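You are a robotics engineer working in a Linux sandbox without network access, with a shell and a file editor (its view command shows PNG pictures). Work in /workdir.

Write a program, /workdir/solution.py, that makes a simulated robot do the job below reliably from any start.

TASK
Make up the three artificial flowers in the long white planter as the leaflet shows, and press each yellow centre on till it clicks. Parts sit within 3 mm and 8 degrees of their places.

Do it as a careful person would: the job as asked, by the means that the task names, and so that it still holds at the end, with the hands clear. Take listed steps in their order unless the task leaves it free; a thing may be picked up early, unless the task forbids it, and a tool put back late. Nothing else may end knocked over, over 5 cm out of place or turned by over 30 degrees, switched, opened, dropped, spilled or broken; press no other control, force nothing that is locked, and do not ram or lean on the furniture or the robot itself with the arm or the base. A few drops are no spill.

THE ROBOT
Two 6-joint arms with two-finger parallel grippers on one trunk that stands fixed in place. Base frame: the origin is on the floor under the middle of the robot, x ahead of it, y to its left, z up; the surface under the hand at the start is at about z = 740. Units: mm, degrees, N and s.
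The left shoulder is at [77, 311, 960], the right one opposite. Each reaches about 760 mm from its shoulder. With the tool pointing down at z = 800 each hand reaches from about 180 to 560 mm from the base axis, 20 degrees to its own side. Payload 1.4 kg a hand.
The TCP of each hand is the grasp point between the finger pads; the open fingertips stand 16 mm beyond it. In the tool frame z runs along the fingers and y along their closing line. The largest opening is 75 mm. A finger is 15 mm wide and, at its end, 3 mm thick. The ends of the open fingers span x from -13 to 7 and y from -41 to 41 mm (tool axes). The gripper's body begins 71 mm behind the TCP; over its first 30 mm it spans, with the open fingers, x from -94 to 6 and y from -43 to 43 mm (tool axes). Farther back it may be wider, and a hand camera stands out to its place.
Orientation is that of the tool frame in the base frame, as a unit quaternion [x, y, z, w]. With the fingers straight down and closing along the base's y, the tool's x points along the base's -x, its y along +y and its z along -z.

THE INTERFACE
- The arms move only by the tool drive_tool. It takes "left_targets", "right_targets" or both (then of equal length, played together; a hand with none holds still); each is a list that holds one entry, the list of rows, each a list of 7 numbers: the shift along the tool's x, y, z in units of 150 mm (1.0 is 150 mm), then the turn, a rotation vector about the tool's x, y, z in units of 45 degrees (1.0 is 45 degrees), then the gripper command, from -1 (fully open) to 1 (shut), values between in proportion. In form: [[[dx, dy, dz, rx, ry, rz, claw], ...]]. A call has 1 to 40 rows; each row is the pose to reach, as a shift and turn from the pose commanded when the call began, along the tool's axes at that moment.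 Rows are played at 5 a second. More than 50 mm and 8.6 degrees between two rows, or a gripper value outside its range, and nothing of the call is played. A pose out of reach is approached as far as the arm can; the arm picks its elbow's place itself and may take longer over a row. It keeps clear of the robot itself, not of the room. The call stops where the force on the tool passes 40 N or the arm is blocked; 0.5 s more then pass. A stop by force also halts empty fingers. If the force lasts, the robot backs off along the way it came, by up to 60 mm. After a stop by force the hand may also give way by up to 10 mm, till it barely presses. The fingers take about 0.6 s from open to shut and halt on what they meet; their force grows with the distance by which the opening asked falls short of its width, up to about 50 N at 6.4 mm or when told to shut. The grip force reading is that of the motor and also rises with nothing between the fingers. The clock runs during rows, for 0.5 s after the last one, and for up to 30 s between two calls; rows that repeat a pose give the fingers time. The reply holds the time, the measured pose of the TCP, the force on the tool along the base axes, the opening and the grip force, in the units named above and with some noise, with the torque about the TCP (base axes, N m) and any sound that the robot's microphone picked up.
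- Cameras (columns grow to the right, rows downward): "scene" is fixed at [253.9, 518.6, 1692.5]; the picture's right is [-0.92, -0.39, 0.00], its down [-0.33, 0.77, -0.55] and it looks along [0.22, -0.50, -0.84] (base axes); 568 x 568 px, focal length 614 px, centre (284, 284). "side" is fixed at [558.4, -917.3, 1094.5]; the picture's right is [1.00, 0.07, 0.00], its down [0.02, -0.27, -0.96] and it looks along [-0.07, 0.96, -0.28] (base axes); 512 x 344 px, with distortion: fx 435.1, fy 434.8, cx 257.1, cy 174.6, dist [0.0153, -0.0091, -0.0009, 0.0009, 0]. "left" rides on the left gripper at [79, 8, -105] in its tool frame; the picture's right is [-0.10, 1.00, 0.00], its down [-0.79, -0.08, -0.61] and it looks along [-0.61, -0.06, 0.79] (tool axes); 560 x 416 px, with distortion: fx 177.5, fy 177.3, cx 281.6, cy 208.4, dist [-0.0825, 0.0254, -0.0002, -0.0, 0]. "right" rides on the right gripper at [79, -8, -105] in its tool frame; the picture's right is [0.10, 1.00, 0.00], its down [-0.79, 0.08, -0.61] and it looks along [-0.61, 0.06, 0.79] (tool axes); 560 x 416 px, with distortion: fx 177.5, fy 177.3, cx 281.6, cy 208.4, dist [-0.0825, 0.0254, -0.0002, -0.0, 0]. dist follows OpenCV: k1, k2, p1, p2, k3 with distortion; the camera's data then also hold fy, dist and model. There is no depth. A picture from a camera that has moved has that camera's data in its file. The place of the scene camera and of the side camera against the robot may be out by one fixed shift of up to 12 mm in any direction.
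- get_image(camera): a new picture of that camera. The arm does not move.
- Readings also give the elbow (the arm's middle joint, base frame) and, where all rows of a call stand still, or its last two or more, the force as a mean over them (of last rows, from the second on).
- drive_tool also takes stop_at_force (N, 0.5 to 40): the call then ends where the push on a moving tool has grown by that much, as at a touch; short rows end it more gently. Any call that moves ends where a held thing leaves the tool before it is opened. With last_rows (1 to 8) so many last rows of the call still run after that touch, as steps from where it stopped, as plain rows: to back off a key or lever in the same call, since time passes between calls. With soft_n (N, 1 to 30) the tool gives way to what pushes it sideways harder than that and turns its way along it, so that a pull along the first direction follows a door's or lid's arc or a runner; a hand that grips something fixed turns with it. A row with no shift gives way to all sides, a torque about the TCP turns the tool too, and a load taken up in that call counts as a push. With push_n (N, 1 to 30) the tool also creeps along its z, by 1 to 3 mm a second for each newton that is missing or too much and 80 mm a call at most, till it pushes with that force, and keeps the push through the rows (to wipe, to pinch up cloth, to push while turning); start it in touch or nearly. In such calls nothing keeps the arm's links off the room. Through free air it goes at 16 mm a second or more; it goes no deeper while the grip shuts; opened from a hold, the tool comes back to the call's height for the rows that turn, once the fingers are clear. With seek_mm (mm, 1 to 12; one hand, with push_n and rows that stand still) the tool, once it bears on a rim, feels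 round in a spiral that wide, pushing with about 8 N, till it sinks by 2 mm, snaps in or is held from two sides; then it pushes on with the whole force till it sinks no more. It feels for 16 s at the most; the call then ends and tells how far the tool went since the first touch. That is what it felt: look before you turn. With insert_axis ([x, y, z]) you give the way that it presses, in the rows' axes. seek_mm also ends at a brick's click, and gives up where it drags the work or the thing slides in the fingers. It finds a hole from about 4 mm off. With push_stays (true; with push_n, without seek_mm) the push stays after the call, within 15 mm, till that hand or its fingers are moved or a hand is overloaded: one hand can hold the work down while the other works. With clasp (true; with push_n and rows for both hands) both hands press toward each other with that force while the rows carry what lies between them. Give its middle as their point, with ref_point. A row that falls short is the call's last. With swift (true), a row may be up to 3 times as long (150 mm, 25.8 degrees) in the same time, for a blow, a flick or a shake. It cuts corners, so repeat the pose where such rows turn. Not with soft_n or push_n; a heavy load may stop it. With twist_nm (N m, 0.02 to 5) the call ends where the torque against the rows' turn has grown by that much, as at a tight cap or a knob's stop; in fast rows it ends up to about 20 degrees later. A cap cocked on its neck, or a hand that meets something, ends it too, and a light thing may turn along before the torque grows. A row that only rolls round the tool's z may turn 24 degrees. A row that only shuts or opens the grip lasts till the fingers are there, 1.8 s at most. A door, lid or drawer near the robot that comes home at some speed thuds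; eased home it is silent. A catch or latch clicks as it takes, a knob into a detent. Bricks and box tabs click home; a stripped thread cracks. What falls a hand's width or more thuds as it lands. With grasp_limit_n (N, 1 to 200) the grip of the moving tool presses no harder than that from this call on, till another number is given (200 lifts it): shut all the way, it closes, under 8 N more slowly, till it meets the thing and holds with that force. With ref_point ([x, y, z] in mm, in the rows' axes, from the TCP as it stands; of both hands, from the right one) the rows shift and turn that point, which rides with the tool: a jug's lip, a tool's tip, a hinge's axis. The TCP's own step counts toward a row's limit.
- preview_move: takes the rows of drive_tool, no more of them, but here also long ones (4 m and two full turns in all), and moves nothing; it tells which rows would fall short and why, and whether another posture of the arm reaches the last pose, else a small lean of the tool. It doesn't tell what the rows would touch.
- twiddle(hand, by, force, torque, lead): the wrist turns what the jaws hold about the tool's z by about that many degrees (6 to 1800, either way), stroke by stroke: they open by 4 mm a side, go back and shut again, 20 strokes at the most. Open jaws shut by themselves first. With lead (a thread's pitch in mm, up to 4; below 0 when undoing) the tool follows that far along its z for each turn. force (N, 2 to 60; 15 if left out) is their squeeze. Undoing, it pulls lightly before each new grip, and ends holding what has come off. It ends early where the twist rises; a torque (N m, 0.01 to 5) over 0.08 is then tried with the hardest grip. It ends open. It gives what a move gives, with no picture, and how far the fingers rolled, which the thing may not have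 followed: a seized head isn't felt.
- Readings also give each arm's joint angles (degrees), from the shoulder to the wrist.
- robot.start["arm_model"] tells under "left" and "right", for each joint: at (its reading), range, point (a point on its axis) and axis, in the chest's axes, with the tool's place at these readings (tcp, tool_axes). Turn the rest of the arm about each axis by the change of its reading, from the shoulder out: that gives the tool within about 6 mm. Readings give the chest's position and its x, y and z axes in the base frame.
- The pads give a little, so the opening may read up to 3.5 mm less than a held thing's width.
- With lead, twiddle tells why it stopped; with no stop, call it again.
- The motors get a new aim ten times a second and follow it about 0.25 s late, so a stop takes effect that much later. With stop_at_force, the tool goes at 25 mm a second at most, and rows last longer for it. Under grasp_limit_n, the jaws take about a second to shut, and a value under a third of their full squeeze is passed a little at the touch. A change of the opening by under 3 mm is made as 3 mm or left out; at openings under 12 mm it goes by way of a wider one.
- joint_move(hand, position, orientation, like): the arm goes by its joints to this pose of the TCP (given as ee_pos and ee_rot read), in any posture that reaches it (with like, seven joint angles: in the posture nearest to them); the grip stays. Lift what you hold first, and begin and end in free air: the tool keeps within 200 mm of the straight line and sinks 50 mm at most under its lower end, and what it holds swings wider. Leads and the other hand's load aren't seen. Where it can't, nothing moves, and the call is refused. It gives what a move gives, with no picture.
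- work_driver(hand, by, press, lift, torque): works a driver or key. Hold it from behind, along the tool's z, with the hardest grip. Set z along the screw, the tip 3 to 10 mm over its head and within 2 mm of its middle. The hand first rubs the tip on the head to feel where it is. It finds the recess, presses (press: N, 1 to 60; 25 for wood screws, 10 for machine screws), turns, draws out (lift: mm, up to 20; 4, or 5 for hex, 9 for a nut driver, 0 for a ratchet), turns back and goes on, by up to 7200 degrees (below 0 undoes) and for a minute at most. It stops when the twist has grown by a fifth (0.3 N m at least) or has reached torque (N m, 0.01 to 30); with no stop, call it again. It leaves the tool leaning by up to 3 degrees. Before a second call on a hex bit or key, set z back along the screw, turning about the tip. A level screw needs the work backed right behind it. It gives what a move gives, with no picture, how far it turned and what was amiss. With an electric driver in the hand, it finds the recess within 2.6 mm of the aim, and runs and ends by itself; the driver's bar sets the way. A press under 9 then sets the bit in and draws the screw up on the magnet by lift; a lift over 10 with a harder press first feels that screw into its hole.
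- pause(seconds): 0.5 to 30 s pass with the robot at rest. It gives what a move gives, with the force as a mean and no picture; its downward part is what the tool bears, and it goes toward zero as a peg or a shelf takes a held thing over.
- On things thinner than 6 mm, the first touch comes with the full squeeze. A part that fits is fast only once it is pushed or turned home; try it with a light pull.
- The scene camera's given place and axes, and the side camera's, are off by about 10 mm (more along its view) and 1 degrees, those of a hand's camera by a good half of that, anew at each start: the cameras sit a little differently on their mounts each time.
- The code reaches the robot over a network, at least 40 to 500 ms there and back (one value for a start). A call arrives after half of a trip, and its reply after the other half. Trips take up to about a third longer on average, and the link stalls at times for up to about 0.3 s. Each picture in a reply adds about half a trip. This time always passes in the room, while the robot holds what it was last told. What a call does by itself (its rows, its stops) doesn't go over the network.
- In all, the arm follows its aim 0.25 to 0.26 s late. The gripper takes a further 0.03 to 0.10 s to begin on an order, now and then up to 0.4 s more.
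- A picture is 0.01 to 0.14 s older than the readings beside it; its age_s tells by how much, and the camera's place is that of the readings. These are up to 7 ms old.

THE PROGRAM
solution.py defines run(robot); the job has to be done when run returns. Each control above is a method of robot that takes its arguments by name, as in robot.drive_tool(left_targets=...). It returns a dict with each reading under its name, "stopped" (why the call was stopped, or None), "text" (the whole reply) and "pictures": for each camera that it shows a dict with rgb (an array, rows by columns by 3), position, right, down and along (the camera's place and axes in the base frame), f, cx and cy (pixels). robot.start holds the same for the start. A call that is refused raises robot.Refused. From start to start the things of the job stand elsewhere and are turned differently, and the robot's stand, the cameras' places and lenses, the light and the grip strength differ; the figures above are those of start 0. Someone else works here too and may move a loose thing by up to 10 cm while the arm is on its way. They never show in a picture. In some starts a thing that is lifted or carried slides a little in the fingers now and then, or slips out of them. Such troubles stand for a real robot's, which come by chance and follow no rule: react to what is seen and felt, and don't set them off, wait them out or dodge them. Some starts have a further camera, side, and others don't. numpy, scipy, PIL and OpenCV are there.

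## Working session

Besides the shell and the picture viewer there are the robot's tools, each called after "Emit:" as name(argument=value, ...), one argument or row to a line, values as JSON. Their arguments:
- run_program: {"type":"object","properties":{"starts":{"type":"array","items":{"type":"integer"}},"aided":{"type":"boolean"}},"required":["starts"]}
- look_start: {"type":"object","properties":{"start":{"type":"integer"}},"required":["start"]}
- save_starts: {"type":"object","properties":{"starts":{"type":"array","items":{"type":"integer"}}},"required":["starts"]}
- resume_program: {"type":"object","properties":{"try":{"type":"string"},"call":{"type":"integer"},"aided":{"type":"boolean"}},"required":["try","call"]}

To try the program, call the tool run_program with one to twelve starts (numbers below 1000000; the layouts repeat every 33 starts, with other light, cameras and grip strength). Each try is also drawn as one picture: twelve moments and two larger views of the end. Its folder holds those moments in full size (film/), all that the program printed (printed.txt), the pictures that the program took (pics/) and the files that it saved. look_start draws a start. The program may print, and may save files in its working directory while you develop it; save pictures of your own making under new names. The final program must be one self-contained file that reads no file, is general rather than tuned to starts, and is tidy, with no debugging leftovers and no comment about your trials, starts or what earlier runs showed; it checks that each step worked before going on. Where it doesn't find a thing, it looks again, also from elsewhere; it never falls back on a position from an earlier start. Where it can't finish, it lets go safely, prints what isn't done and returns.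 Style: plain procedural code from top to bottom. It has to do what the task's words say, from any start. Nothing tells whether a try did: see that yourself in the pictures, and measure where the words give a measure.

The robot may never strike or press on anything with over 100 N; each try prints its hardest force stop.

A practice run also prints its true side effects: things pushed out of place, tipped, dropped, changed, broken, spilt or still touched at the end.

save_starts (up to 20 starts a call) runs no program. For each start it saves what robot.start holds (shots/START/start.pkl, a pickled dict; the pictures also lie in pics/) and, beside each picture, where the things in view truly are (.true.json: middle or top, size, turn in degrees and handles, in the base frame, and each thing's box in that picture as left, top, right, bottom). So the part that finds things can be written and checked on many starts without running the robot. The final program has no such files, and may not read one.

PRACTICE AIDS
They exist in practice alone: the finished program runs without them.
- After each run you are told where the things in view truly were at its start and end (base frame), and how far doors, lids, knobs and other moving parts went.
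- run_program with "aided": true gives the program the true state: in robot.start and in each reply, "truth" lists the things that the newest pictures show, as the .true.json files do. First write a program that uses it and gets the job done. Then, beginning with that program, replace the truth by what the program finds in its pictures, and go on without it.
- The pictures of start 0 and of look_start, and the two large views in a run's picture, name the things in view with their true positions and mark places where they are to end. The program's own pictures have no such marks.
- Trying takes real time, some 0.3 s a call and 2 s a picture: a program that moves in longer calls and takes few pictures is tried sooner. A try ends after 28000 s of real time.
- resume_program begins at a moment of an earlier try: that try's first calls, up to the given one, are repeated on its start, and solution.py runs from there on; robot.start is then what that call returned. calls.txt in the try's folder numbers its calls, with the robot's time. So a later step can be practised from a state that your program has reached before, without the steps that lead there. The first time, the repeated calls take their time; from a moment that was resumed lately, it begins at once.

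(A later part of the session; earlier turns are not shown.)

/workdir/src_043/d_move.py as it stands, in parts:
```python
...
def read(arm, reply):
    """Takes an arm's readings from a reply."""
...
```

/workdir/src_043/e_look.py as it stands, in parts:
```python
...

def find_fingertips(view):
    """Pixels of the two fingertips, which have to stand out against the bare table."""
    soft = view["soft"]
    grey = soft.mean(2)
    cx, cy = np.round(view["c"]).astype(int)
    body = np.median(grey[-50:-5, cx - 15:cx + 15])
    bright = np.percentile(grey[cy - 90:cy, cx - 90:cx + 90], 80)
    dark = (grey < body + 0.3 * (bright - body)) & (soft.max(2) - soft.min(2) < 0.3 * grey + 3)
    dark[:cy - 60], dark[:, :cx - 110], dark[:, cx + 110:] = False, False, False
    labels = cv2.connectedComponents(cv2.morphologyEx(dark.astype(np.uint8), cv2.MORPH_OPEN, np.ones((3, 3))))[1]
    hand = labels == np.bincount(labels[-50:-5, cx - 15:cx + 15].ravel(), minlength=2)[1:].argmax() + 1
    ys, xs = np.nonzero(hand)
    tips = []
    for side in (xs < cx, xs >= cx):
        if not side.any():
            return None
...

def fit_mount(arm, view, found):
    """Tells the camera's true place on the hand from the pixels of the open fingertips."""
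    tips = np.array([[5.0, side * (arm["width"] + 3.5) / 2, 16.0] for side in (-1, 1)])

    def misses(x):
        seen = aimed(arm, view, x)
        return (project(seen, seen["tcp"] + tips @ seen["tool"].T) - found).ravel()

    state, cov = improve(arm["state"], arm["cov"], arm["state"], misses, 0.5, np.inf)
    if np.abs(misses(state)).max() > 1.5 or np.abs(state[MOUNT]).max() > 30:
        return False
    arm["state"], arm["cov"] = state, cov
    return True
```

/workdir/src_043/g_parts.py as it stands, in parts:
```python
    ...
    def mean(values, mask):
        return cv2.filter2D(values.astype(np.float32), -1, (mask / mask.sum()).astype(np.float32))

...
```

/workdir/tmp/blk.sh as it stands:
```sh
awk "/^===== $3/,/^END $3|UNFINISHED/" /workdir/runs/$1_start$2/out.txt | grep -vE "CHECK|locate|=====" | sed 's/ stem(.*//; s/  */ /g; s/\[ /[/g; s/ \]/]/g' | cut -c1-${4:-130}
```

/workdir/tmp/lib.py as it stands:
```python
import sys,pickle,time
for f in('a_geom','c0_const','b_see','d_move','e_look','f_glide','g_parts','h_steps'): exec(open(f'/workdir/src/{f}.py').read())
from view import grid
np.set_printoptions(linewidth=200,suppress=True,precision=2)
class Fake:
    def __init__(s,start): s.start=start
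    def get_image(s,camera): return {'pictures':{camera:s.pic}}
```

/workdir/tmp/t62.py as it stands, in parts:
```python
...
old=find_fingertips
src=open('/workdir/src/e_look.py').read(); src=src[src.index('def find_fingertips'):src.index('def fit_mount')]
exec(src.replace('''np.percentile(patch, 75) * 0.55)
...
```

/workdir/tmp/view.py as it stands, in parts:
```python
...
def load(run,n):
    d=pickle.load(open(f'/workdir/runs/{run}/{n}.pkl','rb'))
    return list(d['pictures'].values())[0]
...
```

```bash
cd /workdir && cat src/h_steps.py src/i_run.py
```

```text
# ---------------------------------------------------------------- looking and aligning

def spot(arm, kind, point):
    return placed(arm["state"][POSE[kind]], point)


def yaw_of(arm, kind):
    return arm["state"][POSE[kind]][2]


def on_stem(arm, k, height):
    """The point at that height on the stem in hole k, if it stands upright."""
    return spot(arm, "planter", [SPACING * (1 - k), 0, FOAM_Z - SUNK[k] + height])


def prepare(arm):
    """Finds the colour cast of a hand's camera and its true place on the hand."""
    side, views = arm["side"], []
    anchor(arm, solve(arm, [340, side * 300, 990], attitude(0, 10), arm["q"])[0])
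    for x, y, heading in ((310, 140, -35), (290, 120, -60), (270, 200, -45), (300, 100, -20), (320, 170, -50)):
        glide(arm, (np.array([x, side * y, 900.0]), attitude(side * heading, 0)))
        views.append(photo(arm))
    arm["white"] = np.median(views[0]["rgb"][100:180, 240:320].reshape(-1, 3), 0)
    brightest = dict(views[-1], soft=np.max([view["soft"] for view in views], 0))
    balance(brightest, arm["white"])
    tips = find_fingertips(brightest)
    print("  tips", tips); keep(f"tips_{arm['hand']}", arm, dict(brightest, rgb=brightest["soft"]))  # DEV
    if tips is None or not fit_mount(arm, brightest, tips):
        raise Unfinished(f"the {arm['hand']} camera doesn't see its fingertips")


def survey(arm, *kinds):
    """Finds things from high above, from one place after another."""
    for x, y, heading in ((400, 280, -10), (370, 220, -25), (360, 340, 10), (400, 180, 0)):
        travel(arm, (np.array([x, arm["side"] * y, 990.0]), attitude(arm["side"] * heading, 20)))
        view = photo(arm)
        kinds = [kind for kind in kinds if not locate(arm, view, kind)]
        if not kinds:
            return
    raise Unfinished(f"the {kinds[0]} isn't to be seen")


def shift_of(arm, kind):
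    """Looks at a thing again; tells how far it is from where it was expected, or None if it isn't seen."""
    before = arm["state"][POSE[kind]].copy()
    if not locate(arm, photo(arm), kind):
        return None
    return np.linalg.norm((arm["state"][POSE[kind]] - before) * [1, 1, 2])


def study(arm, kind, pose_for):
    """Finds a thing from the pose that pose_for tells, and does so again if it wasn't where expected."""
    for _ in range(5):
        travel(arm, pose_for())
        shift = shift_of(arm, kind)
        if shift is None:
            survey(arm, kind)
        elif shift < 20:
            return
    raise Unfinished(f"the {kind} isn't to be seen from close by")


def stand_back(arm):
    """Takes a hand away from the planter, to above its own board."""
    travel(arm, (np.array([430, arm["side"] * 290, CRUISE_Z]), attitude(0, 45)))


def watch_hole(helper, k, way):
    """Puts the right hand's camera where it looks at hole k along the bearing way."""
    helper["claw"] = 0.9
    study(helper, "planter",
          lambda: eye_at(helper, on_stem(helper, k, SUNK[k]) - 240 * along(way) + 170 * UP, way - 40, 45))


def watch_from_above(helper, k, aside):
    """Puts the right hand's camera where it sees the whole of stem k from a little above."""
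    def pose(distance=225, z=990, heading=122, pitch=42):
        yaw = yaw_of(helper, "planter") + aside
        return eye_at(helper, np.r_[(on_stem(helper, k, 0) - distance * along(yaw + 148))[:2], z], yaw + heading, pitch)

    study(helper, "planter", pose)
    glide(helper, pose(190, 960, 109, 58))


def watch_from_below(helper, k, aside):
    """Puts the left hand's camera where it looks up at the tip of stem k, past the leaves."""
    def pose(distance=190, drop=-60, turned=10, pitch=45):
        tip, way = on_stem(helper, k, STEM), yaw_of(helper, "planter") + 60
        way = max(way, radial(helper, tip - 170 * along(way) + [0, 65, 0]) - 48) + aside
        return eye_at(helper, tip - distance * along(way) - drop * UP, way - turned, pitch)

    study(helper, "planter", pose)
    glide(helper, pose(170, 0, 30, 80), pose(170, 65, 30, 90))


def watch(arm, helper, part, k, aside=0):
    """Takes the working hand away and the helper's camera to where it will see a part go on stem k."""
    stand_back(arm)
    helper["claw"] = 0.9
    (watch_from_below if "petals" in part else watch_from_above)(helper, k, aside)


def both_views(arm, helper):
    """Pictures of both hands' cameras, in the working arm's frame."""
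    planter = POSE["planter"]
    return [photo(arm), carried(photo(helper), helper["state"][planter], arm["state"][planter])]


def sight_stem(arm, helper, held):
    """The held stem's foot, the turn that sets it upright and its hole; None if they aren't seen."""
    views, hole = both_views(arm, helper), on_stem(arm, held["k"], SUNK[held["k"]])
    tcp, axes = views[0]["tcp"], views[0]["tool"]
    foot, up = tcp + axes @ held["point"], axes @ held["up"]
    stems, scores = zip(*[find_stem(view, foot, up, [(6, 69)], 14) for view in views])
    holes = [find_hole(view, hole) if in_picture(view, project(view, hole), 1) else hole for view in views]
    if min(scores) < 0.35 or any(seen is None for seen in holes):
        return None
    bead = find_bead(views[1], plumb(views, stems, foot[2] + 55), plumb(views, stems, foot[2] + 92))
    low, high = plumb(views, stems, bead - 9), plumb(views, stems, bead + 9)
    up = unit(high - low)
    foot = on_line((low, high), find_bead(views[0], low, high)) - BEAD * up
    held["point"], held["up"] = (foot - tcp) @ axes, up @ axes
    aim = np.r_[cross(views, holes), hole[2]] - 0.3 * along(radial(arm, hole))
    return foot, np.degrees(np.cross(up, UP)), aim


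def allow_for_roll(arm, held, view, bore):
    """Notes the spin of the hand that makes up for a ring that is clearly seen to have rolled in the fingers."""
    petals, spin = held["part"]["petals"], held.get("spin", 8.0)
    error = find_petals(view, bore, petals) - yaw_of(arm, "planter") + turn_of(held["axes"] @ tool_of(arm)[1].T)[2]
    held["phase"] = held.get("phase", 0) + np.exp(1j * petals * np.radians(error))
    roll = np.degrees(np.angle(held["phase"])) / petals
    held["spin"] = spin + wrap(-roll * ramp(abs(roll), 3.5, 7.5) - spin, 360 / petals)
    DEV["roll"] = " roll %.1f %.1f spin %.1f" % (wrap(error, 360 / petals), roll, held["spin"])  # DEV


def sight_part(arm, helper, held):
    """The held part's lower end, the turn that it needs and its mark on the stem; None if they aren't seen."""
    part, k, views = held["part"], held["k"], both_views(arm, helper)
    tcp, axes = views[0]["tcp"], views[0]["tool"]
    point, spans = tcp + axes @ held["point"], [(int(SUNK[k]) + 6, 70), (85 if part is COLLAR else 102, 121)]
    bare = [part is not CENTRE and held["mark"] > NECK, (part is COLLAR or part is LARGE) and held["mark"] > NECK]
    stems, scores = zip(*[find_stem(view, on_stem(arm, k, rise), UP, spans + [(131, 148)] * pin, 14)
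                          for view, pin, rise in zip(views, bare, (3, held["rise"]))])
    if "petals" in part:
        bore, matches = find_bore(views[1], point + (held["rise"] - 5) * UP, part["petals"])
        points, seen = [point, bore], matches > 0.5
    else:
        points, matches = zip(*[find_stub(view, point, slack, *part["shape"]) for view, slack in zip(views, (1.6, 10))])
        seen = min(matches) > 0.4
    neck, clear = (0, 1) if "neck" in held else find_neck(views[1], stems[1], part is SMALL)
    held["log"] = dict(views=views, stems=stems, points=points, scores=scores, neck=neck + held["rise"], clear=clear, match=matches)  # DEV
    if not seen or min(scores) < 0.3 or clear < 0.2:
        return None
    held["rise"], held["neck"] = held["rise"] + neck, True
    place, neck = cross(views, points), on_line(stems[1], stems[1][0][2] + NECK + neck)
    top = plumb(views, stems, neck[2])[:2]
    if part is CENTRE:
        neck[2] += max(0.5, 27 * (views[1]["at"][2] - neck[2]) / np.linalg.norm(top - views[1]["at"][:2]) - 6.5)
    gap = height_at(views[1], points[1], place) - height_at(views[1], neck, top) - (held["mark"] - NECK)
    marks = [on_line(stem, end[2] - gap) for stem, end in zip(stems, points)]
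    point = np.r_[place, points[0][2]]
    held["point"] = (point - tcp) @ axes * [1, 0, 1]
    if "petals" in part:
        allow_for_roll(arm, held, views[1], bore)
    twist = turn_of(turn(held.get("spin", 0) * UP) @ held["axes"] @ axes.T)
    return point, twist, np.r_[cross(views, marks), point[2] - gap]


def holds(arm, part):
    return abs(arm["width"] - part["width"]) < min(6, part["width"] / 2)


def check_load(arm):
    """Makes sure that the fingers still hold their part."""
    if not holds(arm, arm["load"]["part"]):
        raise Unfinished(f"a {arm.pop('load')['part']['name']} has slipped out of the fingers")


def align(arm, sight, gap, tolerance, aside):
    """Brings a held part to where a dip of the shoulder sets it on its target; returns the gap left, or None."""
    asked, lost = np.zeros(6), 0
    for count in range(20):
        check_load(arm)
        seen = sight()
        if seen is None:
            lost, asked = lost + 1, np.zeros(6)
            if lost == 4:
                return None
            dip(arm, -6)
            continue
        point, twist, target = seen
        lever = levers(arm, point)
        fall, nod = lever[:, 1] / -lever[2, 1], forward(arm, arm["q"])[3][:, 1] / -lever[2, 1]
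        height = point[2] - target[2]
        miss = (target + aside - point - fall * height)[:2]
        step = np.r_[0, 0, 0, np.linalg.solve((lever[:2] + np.outer(fall[:2], lever[2]))[:, 3:5], miss), 0]
        askew = np.linalg.norm(twist - nod * height) * (2 if arm["load"]["part"] is STALK and count < 8 else 1)
        learn(arm, asked, step)
        asked = np.zeros(6)
        if np.linalg.norm(miss) < tolerance * (1 + 0.1 * max(count - 4, 0)) and askew < 5 and height > 1.5:
            return height
        if np.linalg.norm(miss) > 6 or askew > 4.5 or abs(height - gap) > 16:
            tcp, axes = tool_of(arm)
            spin = turn(twist - nod * gap)
            goal = target + aside - fall * gap + spin @ (tcp - point)
            glide(arm, (goal + 8 * UP, spin @ axes), (goal, spin @ axes), speed=40, free=False)
            continue
        excess = height + lever[2] @ step - gap
        if not -4.5 < excess < 7:
            dip(arm, excess)
        asked = step * (np.abs(step) * np.linalg.norm(lever[:2], axis=0) > 0.5 * tolerance)
        nudge(arm, asked)
    return None


def thread(arm, sight, gap, tolerance, depth, enough):
    """Sets a held part on its target and dips it by depth; returns how far it is in, or None."""
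    ahead = along(radial(arm, corner(arm)))
    for forth, left in ((0, 0), (0, 0), (0, 1), (0, -1), (-1, 0), (1, 0), (0, 2), (0, -2)):
        aside = 1.3 * tolerance * (forth * ahead + left * np.cross(UP, ahead))
        height = align(arm, sight, gap, tolerance, aside)
        if height is None:
            return None
        before = corner(arm)[2]
        dip(arm, height + depth)
        sunk = before - corner(arm)[2] - height
        if sunk > enough:
            return sunk
        dip(arm, -gap - max(sunk, 0))
    return None


# ---------------------------------------------------------------- taking, setting on and letting go

def grasp(arm, part):
    """Shuts the fingers on a part and lifts it; tells whether they have it, free of its board."""
    tcp, axes = tool_of(arm)
    set_claw(arm, 0, grasp_limit_n=part["squeeze"])
    play(arm, [arm["command"]] * 3)
    if abs(arm["width"] - part["width"]) < 2.6:
        lift(arm, 25)
        if not holds(arm, part):
            return False
        if np.linalg.norm(tool_of(arm)[0] - tcp - 25 * UP) < 11:
            arm["load"] = {"part": part, "from": (tcp, axes)}
            return True
        glide(arm, (tcp, axes), speed=25, free=False)
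    set_claw(arm, part["opening"])
    lift(arm, 30)
    return False


def behind(arm, point, back, up):
    """The pose for holding a stem at point, drawn back and raised."""
    heading = radial(arm, point)
    return point - back * along(heading) + up * UP, attitude(heading, STALK["pitch"])


def take_stem(arm, k):
    """Draws a stem out of the board."""
    def pose(back, up):
        return behind(arm, spot(arm, "stem board", [STALK["x"], SPACING * (k - 1), STALK["grip"]]), back, up)

    for _ in range(3):
        arm["claw"] = claw_for(STALK["opening"])
        study(arm, "stem board", lambda: pose(150, 30))
        glide(arm, pose(50, 0), pose(0, 0), speed=90)
        if grasp(arm, STALK):
            return
    raise Unfinished("a stem can't be taken from the board")


def sight_peg(arm, part, base):
    """Where the part stands that is expected at base, seen between the open fingers; None if it isn't seen."""
    view = photo(arm)
    if "petals" in part:
        right = sideways(view, base)
        return base + ((corner(arm) - base) @ right + find_ring(view, corner(arm), arm["width"])) * right
    seen, match = find_stub(view, base, 8, *part["shape"])
    DEV["match"] = match  # DEV
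    return seen if match > 0.8 and abs(seen[2] - base[2]) < 6 else None


def straddle(arm, part, base, heading):
    """Lowers the open fingers round the part that stands at base and centres them on it; tells whether it could."""
    grip, aim = part["stub"] * UP + part["ahead"] * along(heading), base
    for _ in range(3):
        glide(arm, *[tips_at(aim + grip + up * UP, heading, part["pitch"]) for up in (45, 22)], speed=60)
        glide(arm, tips_at(aim + grip, heading, part["pitch"]), speed=40)
        asked = np.zeros(6)
        for count in range(7):
            seen = sight_peg(arm, part, base)
            if seen is None:
                print("  NOTE peg not seen", DEV["tag"], DEV["match"]); keep(f"{DEV['tag']}_n{DEV['rb'].n}", arm)  # DEV
                return False
            miss, lever = seen + grip - corner(arm), levers(arm, corner(arm))
            step = np.r_[0, 0, 0, np.linalg.lstsq(lever[:, 3:5], miss, rcond=None)[0], 0]
            learn(arm, asked, step)
            rest, asked = miss - lever @ step, step * (np.abs(step) * np.linalg.norm(lever, axis=0) > 0.7 + 0.1 * count)
            print("  LEVEL", count, -miss @ turn(heading * UP), (seen - base) @ turn(heading * UP), "rest %.1f match %.1f" % (np.linalg.norm(rest), DEV.pop("match", 0)))  # DEV
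            if np.linalg.norm(rest) > 2 or np.linalg.norm(miss) > 10:
                break
            if not asked.any():
                return True
            nudge(arm, asked)
        aim = aim + 0.7 * rest
    return False


def fetch(arm, part, peg, turned):
    """Takes a part from its peg, the hand's heading being the board's plus turned."""
    def place():
        board = part["board"]
        return spot(arm, board, [part["x"], SPACING * peg, THINGS[board]["top"]]), yaw_of(arm, board) + turned

    def pose(back, up):
        base, heading = place()
        return tips_at(base + (part["stub"] + up) * UP + (part["ahead"] - back) * along(heading), heading, part["pitch"])

    anchor(arm, led(arm, arm["q"], 0))
    for _ in range(4):
        arm["claw"] = claw_for(part["opening"])
        study(arm, part["board"], lambda: pose(70, 70))
        glide(arm, pose(0, 95), pose(0, 72), speed=90)
        shift = shift_of(arm, part["board"])
        if shift is not None and shift < 20:
            if not straddle(arm, part, *place()):
                lift(arm, 45)
            elif grasp(arm, part):
                return
    raise Unfinished(f"a {part['name']} can't be taken from its peg")


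def bring(arm, part, k, heading):
    """Carries the held part to above the tip of stem k; returns what is known of the two."""
    def pose(back, up, raised=2.5):
        way = yaw_of(arm, "planter") + heading
        point = on_stem(arm, k, STEM + part["stub"] + up) + (part["ahead"] - 3 - back) * along(way)
        return tips_at(point, way, part["pitch"] + raised)

    study(arm, "planter", lambda: pose(100 if part is CENTRE else 60, 55))
    glide(arm, pose(0, 30), pose(0, 16), speed=70)
    axes = pose(0, 0, 0)[1]
    point = CORNER - (part["stub"] * UP + part["ahead"] * along(bearing(axes[:, 2]))) @ axes
    return {"part": part, "k": k, "axes": axes, "point": point, "rise": 8.0 if "petals" in part else 4.0}


def set_on(arm, helper, part, k, heading):
    """Threads the held part on stem k, if need be watched from another side; returns how that stands."""
    for aside in ASIDE:
        if aside:
            lift(arm, 35)
            watch(arm, helper, part, k, aside)
        bare = photo(helper)
        held = bring(arm, part, k, heading)
        for mark, *stage in part["stages"]:
            held["mark"] = mark
            sunk = thread(arm, lambda: sight_part(arm, helper, held), *stage)
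            if sunk is None:
                break
        else:
            return dict(held, sunk=sunk, bare=bare)
    raise Unfinished(f"a {part['name']} doesn't go on its stem")


def let_go(arm):
    """Opens the fingers a little and takes them straight up off the stem, then away."""
    set_claw(arm, arm.pop("load")["part"]["free"])
    lift(arm, 25)
    tcp, axes = tool_of(arm)
    back = along(bearing(axes[:, 2]))
    glide(arm, (tcp - 25 * back + 25 * UP, axes), (np.r_[(tcp - 80 * back)[:2], CRUISE_Z], axes))
    stand_back(arm)


def put_back(arm):
    """Returns what a hand still holds to where it came from, and lets go of it there."""
    if "load" in arm:
        tcp, axes = arm["load"]["from"]
        lift(arm, 35)
        travel(arm, (tcp + 35 * UP, axes))
        glide(arm, (tcp, axes), speed=25, free=False)
        let_go(arm)


def confirm(helper, held):
    """Makes sure that the helper's camera sees the stem stand, and a part at its seat where it saw none before."""
    (low, high, half, least), k = held["part"]["seat"], held["k"]
    foot, across = on_stem(helper, k, held["rise"]), np.arange(-half, half + 1.0)
    for _ in range(2):
        views = held["bare"], photo(helper)
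        old, new = (np.sqrt(strip(view, foot + low * UP, foot + high * UP, across)[0] + 4) for view in views)
        stands = find_stem(views[1], foot, UP, [(int(SUNK[k]) + 6, 70), (102, 121)], 14)[1] > 0.35
        print("  CONFIRM", (np.linalg.norm(new - old, axis=2) > 1).sum(), least, stands); keep(DEV["tag"] + "_b", helper, held["bare"]); DEV["rise"] = held["rise"]  # DEV
        if stands and (np.linalg.norm(new - old, axis=2) > 1).sum() > least:
            return
    raise Unfinished(f"a {held['part']['name']} isn't in its place after it was let go")


def press_home(arm):
    """Presses straight down in short pushes of growing force; tells whether the click was heard."""
    for force in (15, 18, 21, 24, 26):
        play(arm, [push(arm, 4)] + [push(arm, 8)] * 3)
        reply = play(arm, [push(arm, force)] * 2 + [push(arm, 5)] * 2, swift=True)
        if "heard" in reply:
            break
    play(arm, [push(arm, 2), push(arm, 0)])
    play(arm, [push(arm, 0)])
    return any(sound in reply.get("heard", "") for sound in ("snap", "click"))


# ---------------------------------------------------------------- the leaflet's steps

def plant_stem(arm, helper, part, k):
    def pose(back, up):
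        return behind(arm, on_stem(arm, k, SUNK[k]), back, up)

    take_stem(arm, k)
    tcp, axes = arm["load"]["from"]
    held = {"part": part, "k": k, "point": (FOOT_Z - tcp[2]) * UP @ axes, "up": UP @ axes, "rise": 0}
    for aside in ASIDE:
        study(arm, "planter", lambda: pose(50, 135))
        watch_hole(helper, k, radial(arm, on_stem(arm, k, 0)) + 80 + aside)
        held["bare"] = photo(helper)
        glide(arm, pose(0, 130), pose(0, 119), speed=70)
        sunk = thread(arm, lambda: sight_stem(arm, helper, held), 9, 0.35, 12, 4)
        if sunk is not None:
            break
    else:
        raise Unfinished("a stem doesn't go into its hole")
    lift(arm, sunk + 3 - SUNK[k], 30)
    set_claw(arm, arm.pop("load")["part"]["free"])
    tcp, axes = tool_of(arm)
    back = along(radial(arm, tcp))
    glide(arm, (tcp - 50 * back + 10 * UP, axes), (tcp - 90 * back + 80 * UP, axes), speed=120, free=False)
    confirm(helper, held)


def fit_collar(arm, helper, part, k):
    turned = (-22, 22, -22)[k]
    watch(arm, helper, part, k)
    fetch(arm, part, k - 1, turned)
    heading = bearing(tool_of(arm)[1][:, 2])
    base = corner(arm) - part["stub"] * UP - part["ahead"] * along(heading)
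    spun = find_leaf(photo(arm), base, heading - turned + 180)
    print("  NOTE spun" if spun else "  leaf", DEV["leaf"])  # DEV
    held = set_on(arm, helper, part, k, LEAVES[k] + turned - spun)
    lift(arm, held["sunk"] - 50, 30)
    let_go(arm)
    confirm(helper, held)


def fit_ring(arm, helper, part, k):
    watch(arm, helper, part, k)
    peg, period = part["pink"] * (-1, 1, 0)[k], 360 / part["petals"]
    best = radial(arm, spot(arm, "ring board", [part["x"], SPACING * peg, 0])) - yaw_of(arm, "ring board")
    fetch(arm, part, peg, best + wrap(90 + part["heading"] - best, period))
    rolled = 3.0 * max(WIDEST - arm["width"], 0) if part is LARGE else 0
    held = set_on(arm, helper, part, k, part["heading"] - rolled)
    if abs(part["onto"] - held["sunk"]) > 2:
        dip(arm, part["onto"] - held["sunk"])
    let_go(arm)
    confirm(helper, held)


def fit_centre(arm, helper, part, k):
    watch(arm, helper, part, k)
    fetch(arm, part, k - 1, 0)
    held = set_on(arm, helper, part, k, radial(arm, on_stem(arm, k, 0)) - yaw_of(arm, "planter"))
    clicked = press_home(arm)
    let_go(arm)
    if not clicked:
        raise Unfinished("a centre doesn't click")
    confirm(helper, held)


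def run(robot):
    left, right = make_arm(robot, "left"), make_arm(robot, "right")
    steps = [(plant_stem, left, right, STALK, k) for k in (0, 1, 2)]
    steps += [(fit_collar, left, right, COLLAR, k) for k in (0, 1, 2)]
    steps += [(fit_ring, right, left, ring, k) for ring in (LARGE, SMALL) for k in (0, 2, 1)]
    steps += [(fit_centre, left, right, CENTRE, k) for k in (0, 2, 1)]
    try:
        for arm, board in ((left, "stem board"), (right, "ring board")):
            prepare(arm)
            survey(arm, "planter", board)
        while steps:
            step, arm, helper, part, k = steps[0]
            step(arm, helper, part, k)
            steps.pop(0)
        print("The three flowers are made up, and each centre has clicked.")
    except (Unfinished, robot.Refused) as reason:
        print(f"Stopped: {reason}.")
        print("Not done:", ", ".join(f"{('right', 'middle', 'left')[k]} {part['name']}" for *_, part, k in steps))
    for arm in (left, right):
        try:
            put_back(arm)
            stand_back(arm)
        except robot.Refused as reason:
            print(f"The {arm['hand']} hand can't be taken clear: {reason}.")
```

```bash
cd /workdir && cat src/x_dev.py mk.sh fin.sh ck.sh; cat runs/044_start191/out.txt | head -30; ls runs/044_start191 runs/044_start191/pics
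```

```text
import glob, pickle, sys, traceback
np.set_printoptions(linewidth=200, suppress=True, precision=1)
DEV = {"tag": "", "n": 0, "rb": None, "T": {}}
def truth(name, near=None):
    T = [t for t in DEV["rb"].last.get("truth", []) if name in t["name"]]
    if near is not None and T:
        T = [min(T, key=lambda t: np.linalg.norm(np.array(t["centre"])[:len(near)] - near))]
    return " ".join("(%d %d %d y%d t%d)" % (*t["centre"], t["yaw"], t["tilt"]) for t in T)
def keep(name, arm, view=None):
    view = photo(arm) if view is None else view
    slim = {k: view[k] for k in ("f", "c", "dist", "at", "axes", "q", "tcp", "tool")}
    slim["jpg"] = cv2.imencode(".png", np.clip(view["rgb"], 0, 255).astype("u1"))[1]
    slim["state"] = arm["state"].copy(); slim["cov"] = arm["cov"].copy(); slim["width"] = arm["width"]; slim["hand"] = arm["hand"]
    slim["truth"] = DEV["rb"].last.get("truth", [])
    pickle.dump(slim, open(name + ".pkl", "wb"))
    return view
class Counted:
    def __init__(s, robot, n=0): s.r = robot; s.n = n; s.start = robot.start; s.last = robot.start; s.Refused = robot.Refused; DEV["rb"] = s
    def __getattr__(s, name):
        def call(**kw):
            s.n += 1; s.last = getattr(s.r, name)(**kw)
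            if s.last.get("stopped") or s.last.get("heard"): print("  !!", s.n, name, s.last.get("stopped"), s.last.get("heard"))
            DEV["t"] = s.last.get("t") or DEV.get("t")
            return s.last
        return call
def checkpoint(name, *arms):
    rb = DEV["rb"]
    pickle.dump((rb.n, [{k: v for k, v in a.items() if k not in ("robot", "log")} for a in arms]), open(f"ck_{name}.pkl", "wb"))
    print("CHECKPOINT", name, "call", rb.n, "t", DEV.get("t"))
def restore(robot):
    n, arms = pickle.loads(CK)
    rb = Counted(robot, n)
    for a in arms: a["robot"] = rb
    return arms
def wrapf(name, post=None, pre=None):
    f = globals()[name]
    def g(*a, **k):
        c = pre(*a, **k) if pre else None
        r = f(*a, **k)
        if post: post(r, c, *a, **k)
        return r
    globals()[name] = g
NAME = {"s": "stem", "C": "collar", "L": "large", "S": "small", "Y": "centre"}
def tt(arm):
    c = corner(arm); n = NAME.get(DEV["tag"][:1], "stem")
    return truth(n, c) + (" stem" + truth("stem", np.r_[c[:2], 840]).replace("stem board", "") if n != "stem" else "")
def _locate(r, c, arm, view, kind):
    print("  locate", arm["hand"], kind, r, "%.2f" % arm.get("share", 0), arm["state"][POSE[kind]], arm["state"][DRIFT])
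    DEV["n"] += 1
    keep(f"{DEV['tag']}_loc{DEV['n']}_{kind[0]}{int(r)}", arm, view)
wrapf("locate", _locate)
def _views(r, c, arm, helper): DEV["views"] = r
wrapf("both_views", _views)
def _sight(r, c, arm, helper, held):
    DEV["i"] = DEV.get("i", 0) + 1; g = held.get("log"); v = DEV["views"]
    txt = "" if g is None else "stems %.2f %.2f match %s neck %.1f %.2f" % (*g["scores"], np.array2string(np.array(g["match"]), precision=2), g["neck"], g["clear"])
    if g and DEV["i"] == 1: txt += " side %.1f %.1f" % tuple((st[1] - on_stem(arm, held["k"], STEM)) @ sideways(w, st[1]) for w, st in zip(v, g["stems"]))
    if r is None or DEV["i"] in (1, 9): keep(f"{DEV['tag']}_a{DEV['i']}", arm, v[0]); keep(f"{DEV['tag']}_w{DEV['i']}", arm, v[1])
    DEV["last"] = (arm, v)
    if r is None: print("   ", DEV["i"], "NOT SEEN", txt, tt(arm)); return
    lever = levers(arm, r[0]); h = r[0][2] - r[2][2]; miss = (r[2] - r[0] - lever[:, 1] / -lever[2, 1] * h)[:2]
    print("   ", DEV["i"], "miss", miss, "h %.1f" % h, "twist", r[1], txt + DEV.pop("roll", ""), tt(arm).split(" stem")[0])
wrapf("sight_stem", _sight); wrapf("sight_part", _sight)
def _align(r, c, arm, *a):
    keep(f"{DEV['tag']}_a{DEV['i']}", arm, DEV["last"][1][0]); keep(f"{DEV['tag']}_w{DEV['i']}", arm, DEV["last"][1][1]); print("  aligned", r)
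wrapf("align", _align)
wrapf("dip", lambda r, c, arm, d, **k: print("  dip %.1f" % d, corner(arm) - c, tt(arm)), lambda arm, *a, **k: corner(arm))
wrapf("lift", lambda r, c, arm, d, *a: print("  lift %.1f" % d, corner(arm) - c, "w", arm["width"], tt(arm)), lambda arm, *a, **k: corner(arm))
wrapf("set_claw", lambda r, c, arm, d, **k: print("  claw", d, arm["width"], c, "->", tt(arm)), lambda arm, *a, **k: tt(arm))
wrapf("thread", lambda r, c, *a: print("  THREAD", DEV["tag"], r, "sights", DEV["i"]))
wrapf("watch", lambda r, c, arm, helper, part, k, aside=0: aside and print("  NOTE watch again", DEV["tag"], aside))
wrapf("grasp", lambda r, c, arm, part: r or print("  NOTE grasp failed", DEV["tag"]), lambda arm, part: part is STALK or keep(DEV["tag"] + "_v" + "'" * len(glob.glob(DEV["tag"] + "_v*")), arm))
wrapf("straddle", lambda r, c, *a: r or print("  NOTE straddle failed", DEV["tag"]))
wrapf("shift_of", lambda r, c, arm, kind: (r is None or r > 20) and print("  NOTE shift", DEV["tag"], arm["hand"], kind, r))
def _let(r, c, arm): DEV["let"] = DEV["rb"].n
wrapf("fetch", lambda r, c, arm, *a: keep(DEV["tag"] + "_p", arm))
wrapf("press_home", lambda r, c, arm: print("  PRESS", r, tt(arm), truth("planter")))
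def _solve(r, c, arm, tcp, *a):
    if r[1] > 1 and DEV.get("lastmiss") != DEV["rb"].n: print("  MISS %.1f" % r[1], np.array(tcp)); DEV["lastmiss"] = DEV["rb"].n
wrapf("solve", _solve)
def score(k):
    T = DEV["rb"].last.get("truth", []); P = [t for t in T if "planter" in t["name"]]
    if not P: return "?"
    y = P[0]["yaw"]; c = placed([*P[0]["centre"][:2], y], [70 * (1 - k), 0, 20 * (k == 1)]); out = []
    for n, z, yaw, per in (("stem", 829, 0, 0), ("collar", 839, LEAVES[k], 180), ("large", 887, 0, 360 / 7), ("small", 897, 0, 60), ("centre", 906, 0, 0)):
        for t in T:
            d = np.array(t["centre"]) - c - [0, 0, z]
            if n in t["name"] and np.hypot(*d[:2]) < 30: out.append("%s(%.0f %.0f %.0f%s t%d)" % (n[:2], *(d + 1e-3), " y%.0f" % wrap(t["yaw"] - y - yaw, per) if per else "", t["tilt"]))
    return " ".join(out).replace("-0 ", "0 ").replace("-0)", "0)") + " P(%d %d y%d)" % (*P[0]["centre"][:2], y)
def step(tag, f, arm, helper, *a):
    DEV["tag"], DEV["i"] = tag, 0; print("=====", tag, "call", DEV["rb"].n, "t", DEV.get("t"))
    checkpoint(tag, *sorted((arm, helper), key=lambda a: a["hand"]))
    try: f(arm, helper, *a)
    except Unfinished as e:
        print("UNFINISHED", tag, e); keep(tag + "_fa", arm); keep(tag + "_fw", helper); raise
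    keep(tag + "_x", arm); keep(tag + "_y", helper); p = on_stem(arm, a[-1], 110)
    print("END", tag, "t", DEV.get("t"), score(a[-1]))
def whole(robot, first=None, last=None):
    sys.stdout = open("out.txt", "w", buffering=1)
    if first: L, R = restore(robot)
    else:
        rb = Counted(robot); L, R = make_arm(rb, "left"), make_arm(rb, "right")
        for arm, board in ((L, "stem board"), (R, "ring board")):
            prepare(arm); print("mount", arm["state"][12:18]); survey(arm, "planter", board)
    plan = [(f"s{k}", plant_stem, L, R, STALK, k) for k in range(3)] + [(f"C{k}", fit_collar, L, R, COLLAR, k) for k in range(3)]
    plan += [(f"{t}{k}", fit_ring, R, L, ring, k) for t, ring in (("L", LARGE), ("S", SMALL)) for k in (0, 2, 1)]
    plan += [(f"Y{k}", fit_centre, L, R, CENTRE, k) for k in (0, 2, 1)]
    tags = [p[0] for p in plan]
    try:
        for p in plan[tags.index(first) if first else 0:tags.index(last) + 1 if last else 99]:
            step(*p)
    except Unfinished:
        put_back(L); put_back(R)
    stand_back(L); stand_back(R)
    checkpoint("end", L, R)
#!/bin/bash
cd /workdir; cat src/a_geom.py src/c0_const.py src/b_see.py src/d_move.py src/e_look.py src/f_glide.py src/g_parts.py src/h_steps.py src/x_dev.py > solution.py; cat >> solution.py
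#!/bin/bash
# the final build
cd /workdir; cat src/a0_head.py src/a_geom.py src/c0_const.py src/b_see.py src/d_move.py src/e_look.py src/f_glide.py src/g_parts.py src/h_steps.py src/i_run.py | grep -v '# DEV$' | cat -s | python -c "
import sys,re
s=sys.stdin.read()
s=re.sub(r'\n+(?=(def |class |# -{10}))','\n\n\n',s)
s=re.sub(r'(# -{10}.*)\n+',r'\1\n\n',s)
open('solution.py','w').write(s)"
python -m py_compile solution.py
#!/bin/bash
# appends a checkpoint of an earlier try to solution.py
python - "$1" "$2" >> /workdir/solution.py <<'P'
import sys,glob
print("CK =",repr(open(glob.glob(f'/workdir/runs/{sys.argv[1]}*')[0]+f'/ck_{sys.argv[2]}.pkl','rb').read()))
P
  tips [[  0.  393.5]
 [327.7 386. ]]
runs/044_start191:
calls.txt
film
film.png
out.txt
pics
printed.txt
solution.py
tips_left.pkl

runs/044_start191/pics:
000_left.json
000_left.png
000_right.json
000_right.png
000_scene.json
000_scene.png
000_side.json
000_side.png
003_left.json
003_left.png
006_left.json
006_left.png
008_left.json
008_left.png
011_left.json
011_left.png
013_left.json
013_left.png
```

```bash
cd /workdir && python - <<'E'
import cv2,numpy as np,pickle
ims=[cv2.imread(f'runs/044_start191/pics/{n}_left.png') for n in ('003','006','008','011','013')]
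d=pickle.load(open('runs/044_start191/tips_left.pkl','rb'))
ims.append(cv2.imdecode(d['jpg'],1)[...,::-1])
cv2.imwrite('tmp/v.png',np.vstack([np.hstack(ims[:3]),np.hstack(ims[3:])]))
E
bash tmp/blk.sh 044 181 s1 150; grep -E "^END" runs/044_start181/out.txt | cut -c1-150
```

```text
 claw 0 5.6 (649 271 819 y92 t0) -> (649 273 820 y91 t1)
 lift 25.0 [-0.2 -1.2 22.4] w 5.6 (648 273 842 y91 t1)
 1 miss [-1.9 5.9] h 4.3 twist [0.2 -0.2 0.] (557 -67 879 y58 t1)
 2 miss [1.1 1.3] h -0.9 twist [-0. 0.3 0.] (551 -61 873 y58 t1)
 dip -9.7 [0.5 -1. 9.5] (553 -62 883 y58 t1)
 3 miss [0.9 -0.9] h 8.5 twist [0.1 0.9 -0.] (553 -61 883 y59 t1)
 4 miss [0.2 -0.5] h 9.1 twist [0.2 1.2 -0.] (554 -62 883 y59 t1)
 5 miss [0.7 0.1] h 9.5 twist [0.2 1. -0.] (553 -62 883 y59 t1)
 6 miss [0.3 0.3] h 9.8 twist [0.3 1.1 -0.] (554 -62 884 y59 t1)
 7 miss [0.1 0.3] h 9.9 twist [0.3 1.1 -0.] (554 -62 884 y59 t1)
 aligned 9.85390752239141
 dip 21.9 [-1.1 0.1 -18.1] (553 -61 866 y59 t1)
 THREAD s1 8.245497439613587 sights 7
 lift -12.3 [0.2 -0.2 -11.8] w 5.6 (553 -62 855 y59 t1)
 claw 25 25.6 (553 -62 855 y59 t1) -> (553 -62 850 y59 t2)
 CONFIRM 1525 100 True
END s1 t 156.0 st(0 -2 1 t2) P(553 -60 y-81)
END s0 t 96.8 st(0 0 0 t0) P(553 -60 y-81)
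END s1 t 156.0 st(0 -2 1 t2) P(553 -60 y-81)
END s2 t 202.5 st(0 0 0 t0) P(554 -60 y-81)
END C0 t 301.8 st(0 -1 0 t0) co(0 -1 0 y1 t0) P(554 -60 y-81)
END C1 t 382.4 st(0 0 0 t0) co(0 0 0 y0 t0) P(554 -60 y-81)
END C2 t 457.3 st(1 0 0 t0) co(0 0 0 y0 t0) P(554 -60 y-81)
END L0 t 534.5 st(0 -1 0 t0) co(0 0 0 y1 t0) la(-1 0 0 y0 t0) P(554 -60 y-81)
END L2 t 613.0 st(1 0 0 t0) co(1 0 0 y1 t0) la(1 0 0 y0 t0) P(554 -60 y-81)
END L1 t 688.2 st(0 -1 0 t0) co(0 0 0 y0 t0) la(-1 0 0 y-1 t0) P(554 -60 y-81)
END S0 t 756.6 st(0 -1 0 t0) co(0 0 0 y1 t0) la(-1 0 0 y0 t0) sm(0 -1 0 y-1 t0) P(554 -60 y-81)
END S2 t 820.2 st(1 0 0 t0) co(1 0 0 y1 t0) la(1 0 0 y0 t0) sm(0 0 0 y-1 t0) P(554 -60 y-81)
END S1 t 899.2 st(2 -2 1 t2) co(2 -2 0 y0 t2) la(3 -4 0 y-3 t3) sm(3 -5 0 y-1 t3) P(554 -60 y-81)
END Y0 t 978.8 st(-1 0 0 t0) co(-1 0 0 y1 t0) la(-2 0 0 y0 t0) sm(-1 0 0 y-1 t0) ce(-1 0 0 t0) P(554 -60 y-81)
END Y2 t 1050.7 st(1 0 0 t0) co(1 0 0 y1 t0) la(1 0 0 y0 t0) sm(0 0 0 y0 t0) ce(1 0 0 t0) P(554 -60 y-81)
END Y1 t 1120.9 st(1 -3 1 t2) co(1 -3 0 y0 t2) la(2 -5 0 y-3 t3) sm(3 -6 0 y-1 t3) ce(3 -6 0 t2) P(554 -60 y-81)
```

View /workdir/tmp/v.png

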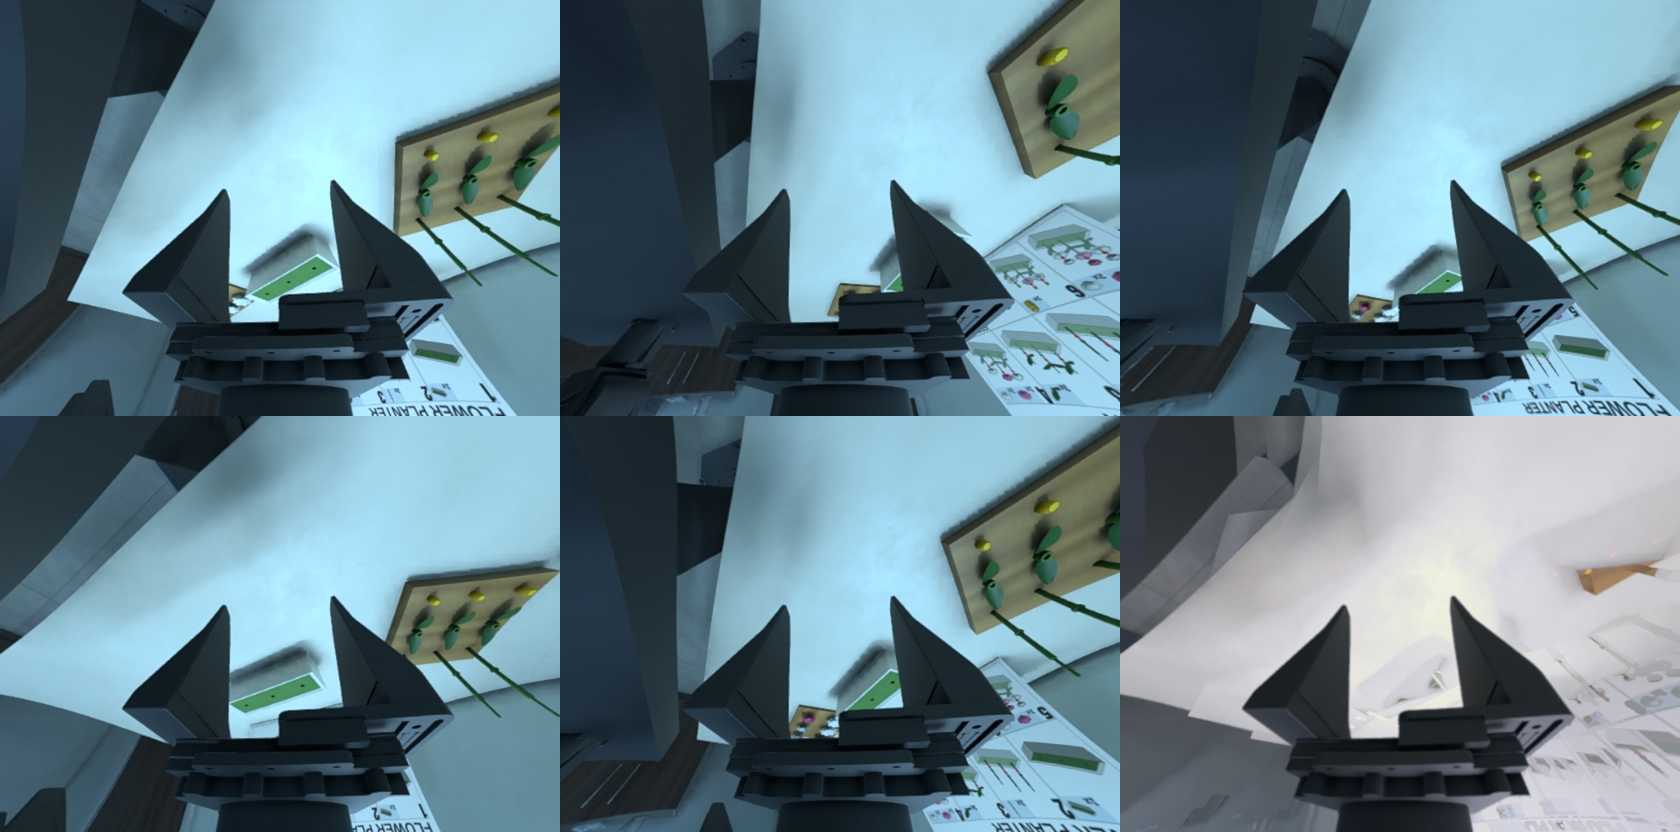

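```bash
cd /workdir && cat tmp/zv.py | head -40; cat > tmp/w1.py <<'E'
import sys; sys.path.insert(0,'/workdir/tmp')
import cv2,numpy as np,pickle
d=pickle.load(open('/workdir/runs/044_start191/tips_left.pkl','rb'))
soft=cv2.imdecode(d['jpg'],1).astype('f4'); grey=soft.mean(2)
cx,cy=np.round(d['c']).astype(int)
body=np.median(grey[-50:-5,cx-15:cx+15]); bright=np.percentile(grey[cy-90:cy,cx-90:cx+90],80)
print(body,bright,cx,cy)
dark=(grey<body+0.3*(bright-body)); ch=(soft.max(2)-soft.min(2)<0.3*grey+3)
print(soft[380,cx],soft[330,cx],soft[250,215],soft[400,cx])
cv2.imwrite('/workdir/tmp/v.png',np.hstack([dark*255,ch*255]).astype('u1'))
E
python tmp/w1.py
```

```text
from lib import *
import glob
def loadv(run,n):
    v=pickle.load(open(glob.glob(f"/workdir/runs/{run}"+("" if run.endswith("/") else "*"))[0]+f'/{n}.pkl','rb')); v['rgb']=(cv2.imdecode(v['jpg'],1) if 'jpg' in v else v['rgb']).astype('f4'); v['soft']=cv2.GaussianBlur(v['rgb'],(0,0),.8); balance(v,np.ones(3)); return v
def front(v,c,half=(20,20),res=.125,gain=1.0,img=None):
    d=c-v['at']; e=unit(np.cross(d,UP)); u=unit(np.cross(e,d))
    x,y=np.meshgrid(np.arange(-half[0],half[0],res),np.arange(half[1],-half[1],-res)); px=project(v,c+x[...,None]*e+y[...,None]*u).astype('f4')
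    return np.clip(cv2.remap(v['rgb'] if img is None else img,px[...,0],px[...,1],cv2.INTER_CUBIC)[...,::-1]*gain,0,255).astype('u1').copy()
24.666666 229.0 282 208
[27. 33. 39.] [ 6. 11. 13.] [48. 51. 53.] [23. 29. 32.]
```

View /workdir/tmp/v.png

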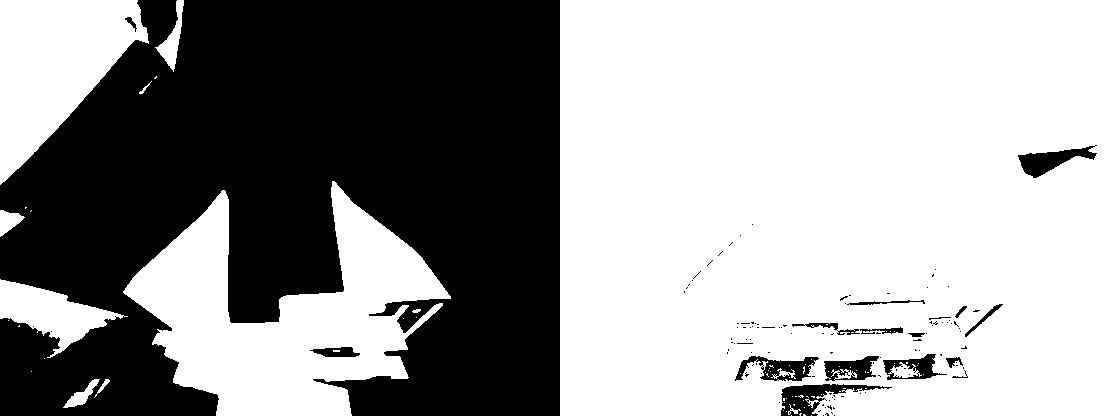

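```bash
cd /workdir && cat tmp/lib.py; cat > tmp/w2.py <<'E'
from lib import *
import glob,inspect,lib
src=open('/workdir/src/e_look.py').read()
a=src.index('def find_fingertips'); b=src.index('def fit_mount')
new=src[a:b].replace('(grey < body + 0.3 * (bright - body)) & (soft.max(2) - soft.min(2) < 0.3 * grey + 3)','grey < body + 0.3 * (bright - body)').replace('find_fingertips','ff2')
exec(new)
n=0
for f in sorted(glob.glob('/workdir/runs/*/tips_*.pkl')):
    d=pickle.load(open(f,'rb')); d['soft']=cv2.imdecode(d['jpg'],1).astype('f4')
    a,b=find_fingertips(d),ff2(d); n+=1
    if a is None or b is None or np.abs(a-b).max()>0.2: print(f,a,b)
print(n)
E
cd tmp; python w2.py; cd ..; bash tmp/blk.sh 044 181 S1 170;  bash tmp/blk.sh 044 181 Y1 170
```

```text
import sys,pickle,time
for f in('a_geom','c0_const','b_see','d_move','e_look','f_glide','g_parts','h_steps'): exec(open(f'/workdir/src/{f}.py').read())
from view import grid
np.set_printoptions(linewidth=200,suppress=True,precision=2)
class Fake:
    def __init__(s,start): s.start=start
    def get_image(s,camera): return {'pictures':{camera:s.pic}}
/workdir/runs/035_start132/tips_left1.pkl [[227.   189.48]
 [331.13 180.35]] [[227.   189.48]
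 [393.37 162.  ]]
/workdir/runs/035_start136/tips_left3.pkl [[230.98 191.25]
 [332.72 182.92]] [[230.98 191.25]
 [391.15 180.75]]
/workdir/runs/035_start136/tips_left4.pkl [[231.02 191.33]
 [332.82 182.89]] [[231.02 191.33]
 [391.71 184.  ]]
/workdir/runs/044_start191/tips_left.pkl [[  0.   397.  ]
 [327.79 385.97]] [[223.67 188.68]
 [332.36 179.8 ]]
179
 LEVEL 0 [-0.5 0.1 0.1] [-0. 0.3 0.] rest 0.3 match 0.0
 claw 0 37.4 (480 -248 757 y91 t0)
 lift 25.0 [2. 0.9 26.6] w 37.4 (482 -248 784 y91 t0)
 1 miss [-5.6 -3.2] h 19.0 twist [-1.8 2.8 -0.2] stems 0.84 0.90 match 0.76 neck 9.2 2.11 side -0.3 -4.0 roll -1.1 -1.1 spin 0.0 (559 -58 948 y98 t3)
 2 miss [-2.5 0.2] h 16.7 twist [-1. 1.6 -0.] stems 0.83 0.90 match 0.62 neck 9.2 1.00 roll 0.7 -0.2 spin 0.0 (556 -60 945 y98 t1)
 3 miss [-0. 0.6] h 15.7 twist [-1. 1.1 -0.1] stems 0.85 0.90 match 0.62 neck 9.2 1.00 roll -1.7 -0.7 spin 0.0 (554 -61 944 y98 t1)
 4 miss [-0.7 -1.2] h 17.0 twist [-1.3 1.2 -0.2] stems 0.87 0.91 match 0.62 neck 9.2 1.00 roll 3.1 0.2 spin 0.0 (554 -60 945 y98 t1)
 5 miss [-0.8 1.2] h 16.4 twist [-0.9 1.3 0.1] stems 0.79 0.91 match 0.6 neck 9.2 1.00 roll -3.9 -0.6 spin 0.0 (554 -61 945 y98 t1)
 6 miss [-0.5 -1.3] h 17.2 twist [-1.3 1.1 -0.3] stems 0.86 0.91 match 0.63 neck 9.2 1.00 roll 2.7 -0.0 spin 0.0 (554 -59 945 y98 t1)
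 7 miss [-0.9 0.] h 16.8 twist [-1.1 1.2 -0.1] stems 0.85 0.91 match 0.62 neck 9.2 1.00 roll 2.2 0.3 spin 0.0 (554 -60 945 y98 t1)
 8 miss [1.8 1.3] h 15.2 twist [-0.9 0.7 -0.1] stems 0.87 0.90 match 0.56 neck 9.2 1.00 roll -2.2 -0.0 spin 0.0 (552 -61 944 y98 t1)
 9 miss [0.6 0.6] h 16.1 twist [-1. 1. -0.2] stems 0.87 0.91 match 0.64 neck 9.2 1.00 roll -1.4 -0.2 spin 0.0 (553 -61 945 y98 t1)
 10 miss [-0.2 -0.5] h 16.7 twist [-1.2 1.1 -0.3] stems 0.87 0.91 match 0.65 neck 9.2 1.00 roll 3.5 0.2 spin 0.0 (553 -60 945 y98 t1)
 aligned 16.730311292563556
 dip 25.2 [-1. 0.2 -25.4] (553 -60 920 y98 t2)
 THREAD S1 8.628126973571966 sights 10
 dip -2.1 [-0. 0.3 0.5] (553 -60 920 y98 t2)
 claw 52 52.4 (553 -60 920 y98 t2)
 lift 25.0 [1.1 0.1 22.6] w 52.4 (557 -65 917 y98 t3)
 CONFIRM 402 50 True
END S1 t 899.2 st(2 -2 1 t2) co(2 -2 0 y0 t2) la(3 -4 0 y-3 t3) sm(3 -5 0 y-1 t3) P(554 -60 y-81)
 LEVEL 0 [-1.6 0.7 -2.1] [-0. -0.3 1.8] rest 0.4 match 2.3
 LEVEL 1 [0.7 0.4 0.6] [-0.1 -0.9 1.5] rest 0.1 match 2.3
 LEVEL 2 [0.5 0.4 0.7] [-0. -0.7 1.2] rest 0.2 match 2.2
 claw 0 10.4 (511 267 770 y92 t0)
 lift 25.0 [2.6 -0.2 27.] w 10.4 (513 267 798 y92 t1)
 1 miss [-5.4 -1.8] h 14.4 twist [1.9 2.8 -0.2] stems 0.66 0.97 match [2.41 2.57] neck 2.7 0.67 side 2.9 1.9 (563 -64 947 y54 t2)
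 2 miss [-1.6 0.3] h 12.5 twist [2.1 2. 0.7] stems 0.70 0.97 match [2.43 2.77] neck 2.7 1.00 (559 -66 945 y53 t1)
 3 miss [-0.7 0.4] h 12.1 twist [2.1 1.8 0.8] stems 0.73 0.97 match [2.24 2.79] neck 2.7 1.00 (558 -66 944 y53 t1)
 4 miss [0.1 -0.2] h 11.2 twist [1.9 1.5 0.8] stems 0.74 0.97 match [2.13 2.96] neck 2.7 1.00 (557 -66 943 y53 t1)
 aligned 11.162216515855562
 dip 21.2 [0.3 -0.3 -16.3] (558 -66 927 y53 t1)
 THREAD Y1 5.106928207140072 sights 4
 !! 785 drive_tool None snap
 PRESS True (557 -65 926 y53 t1)
 claw 15 14.6 (557 -65 926 y53 t1)
 lift 25.0 [0.6 -0.7 20.2] w 14.6 (557 -66 926 y53 t2)
 CONFIRM 220 30 True
END Y1 t 1120.9 st(1 -3 1 t2) co(1 -3 0 y0 t2) la(2 -5 0 y-3 t3) sm(3 -6 0 y-1 t3) ce(3 -6 0 t2) P(554 -60 y-81)
```

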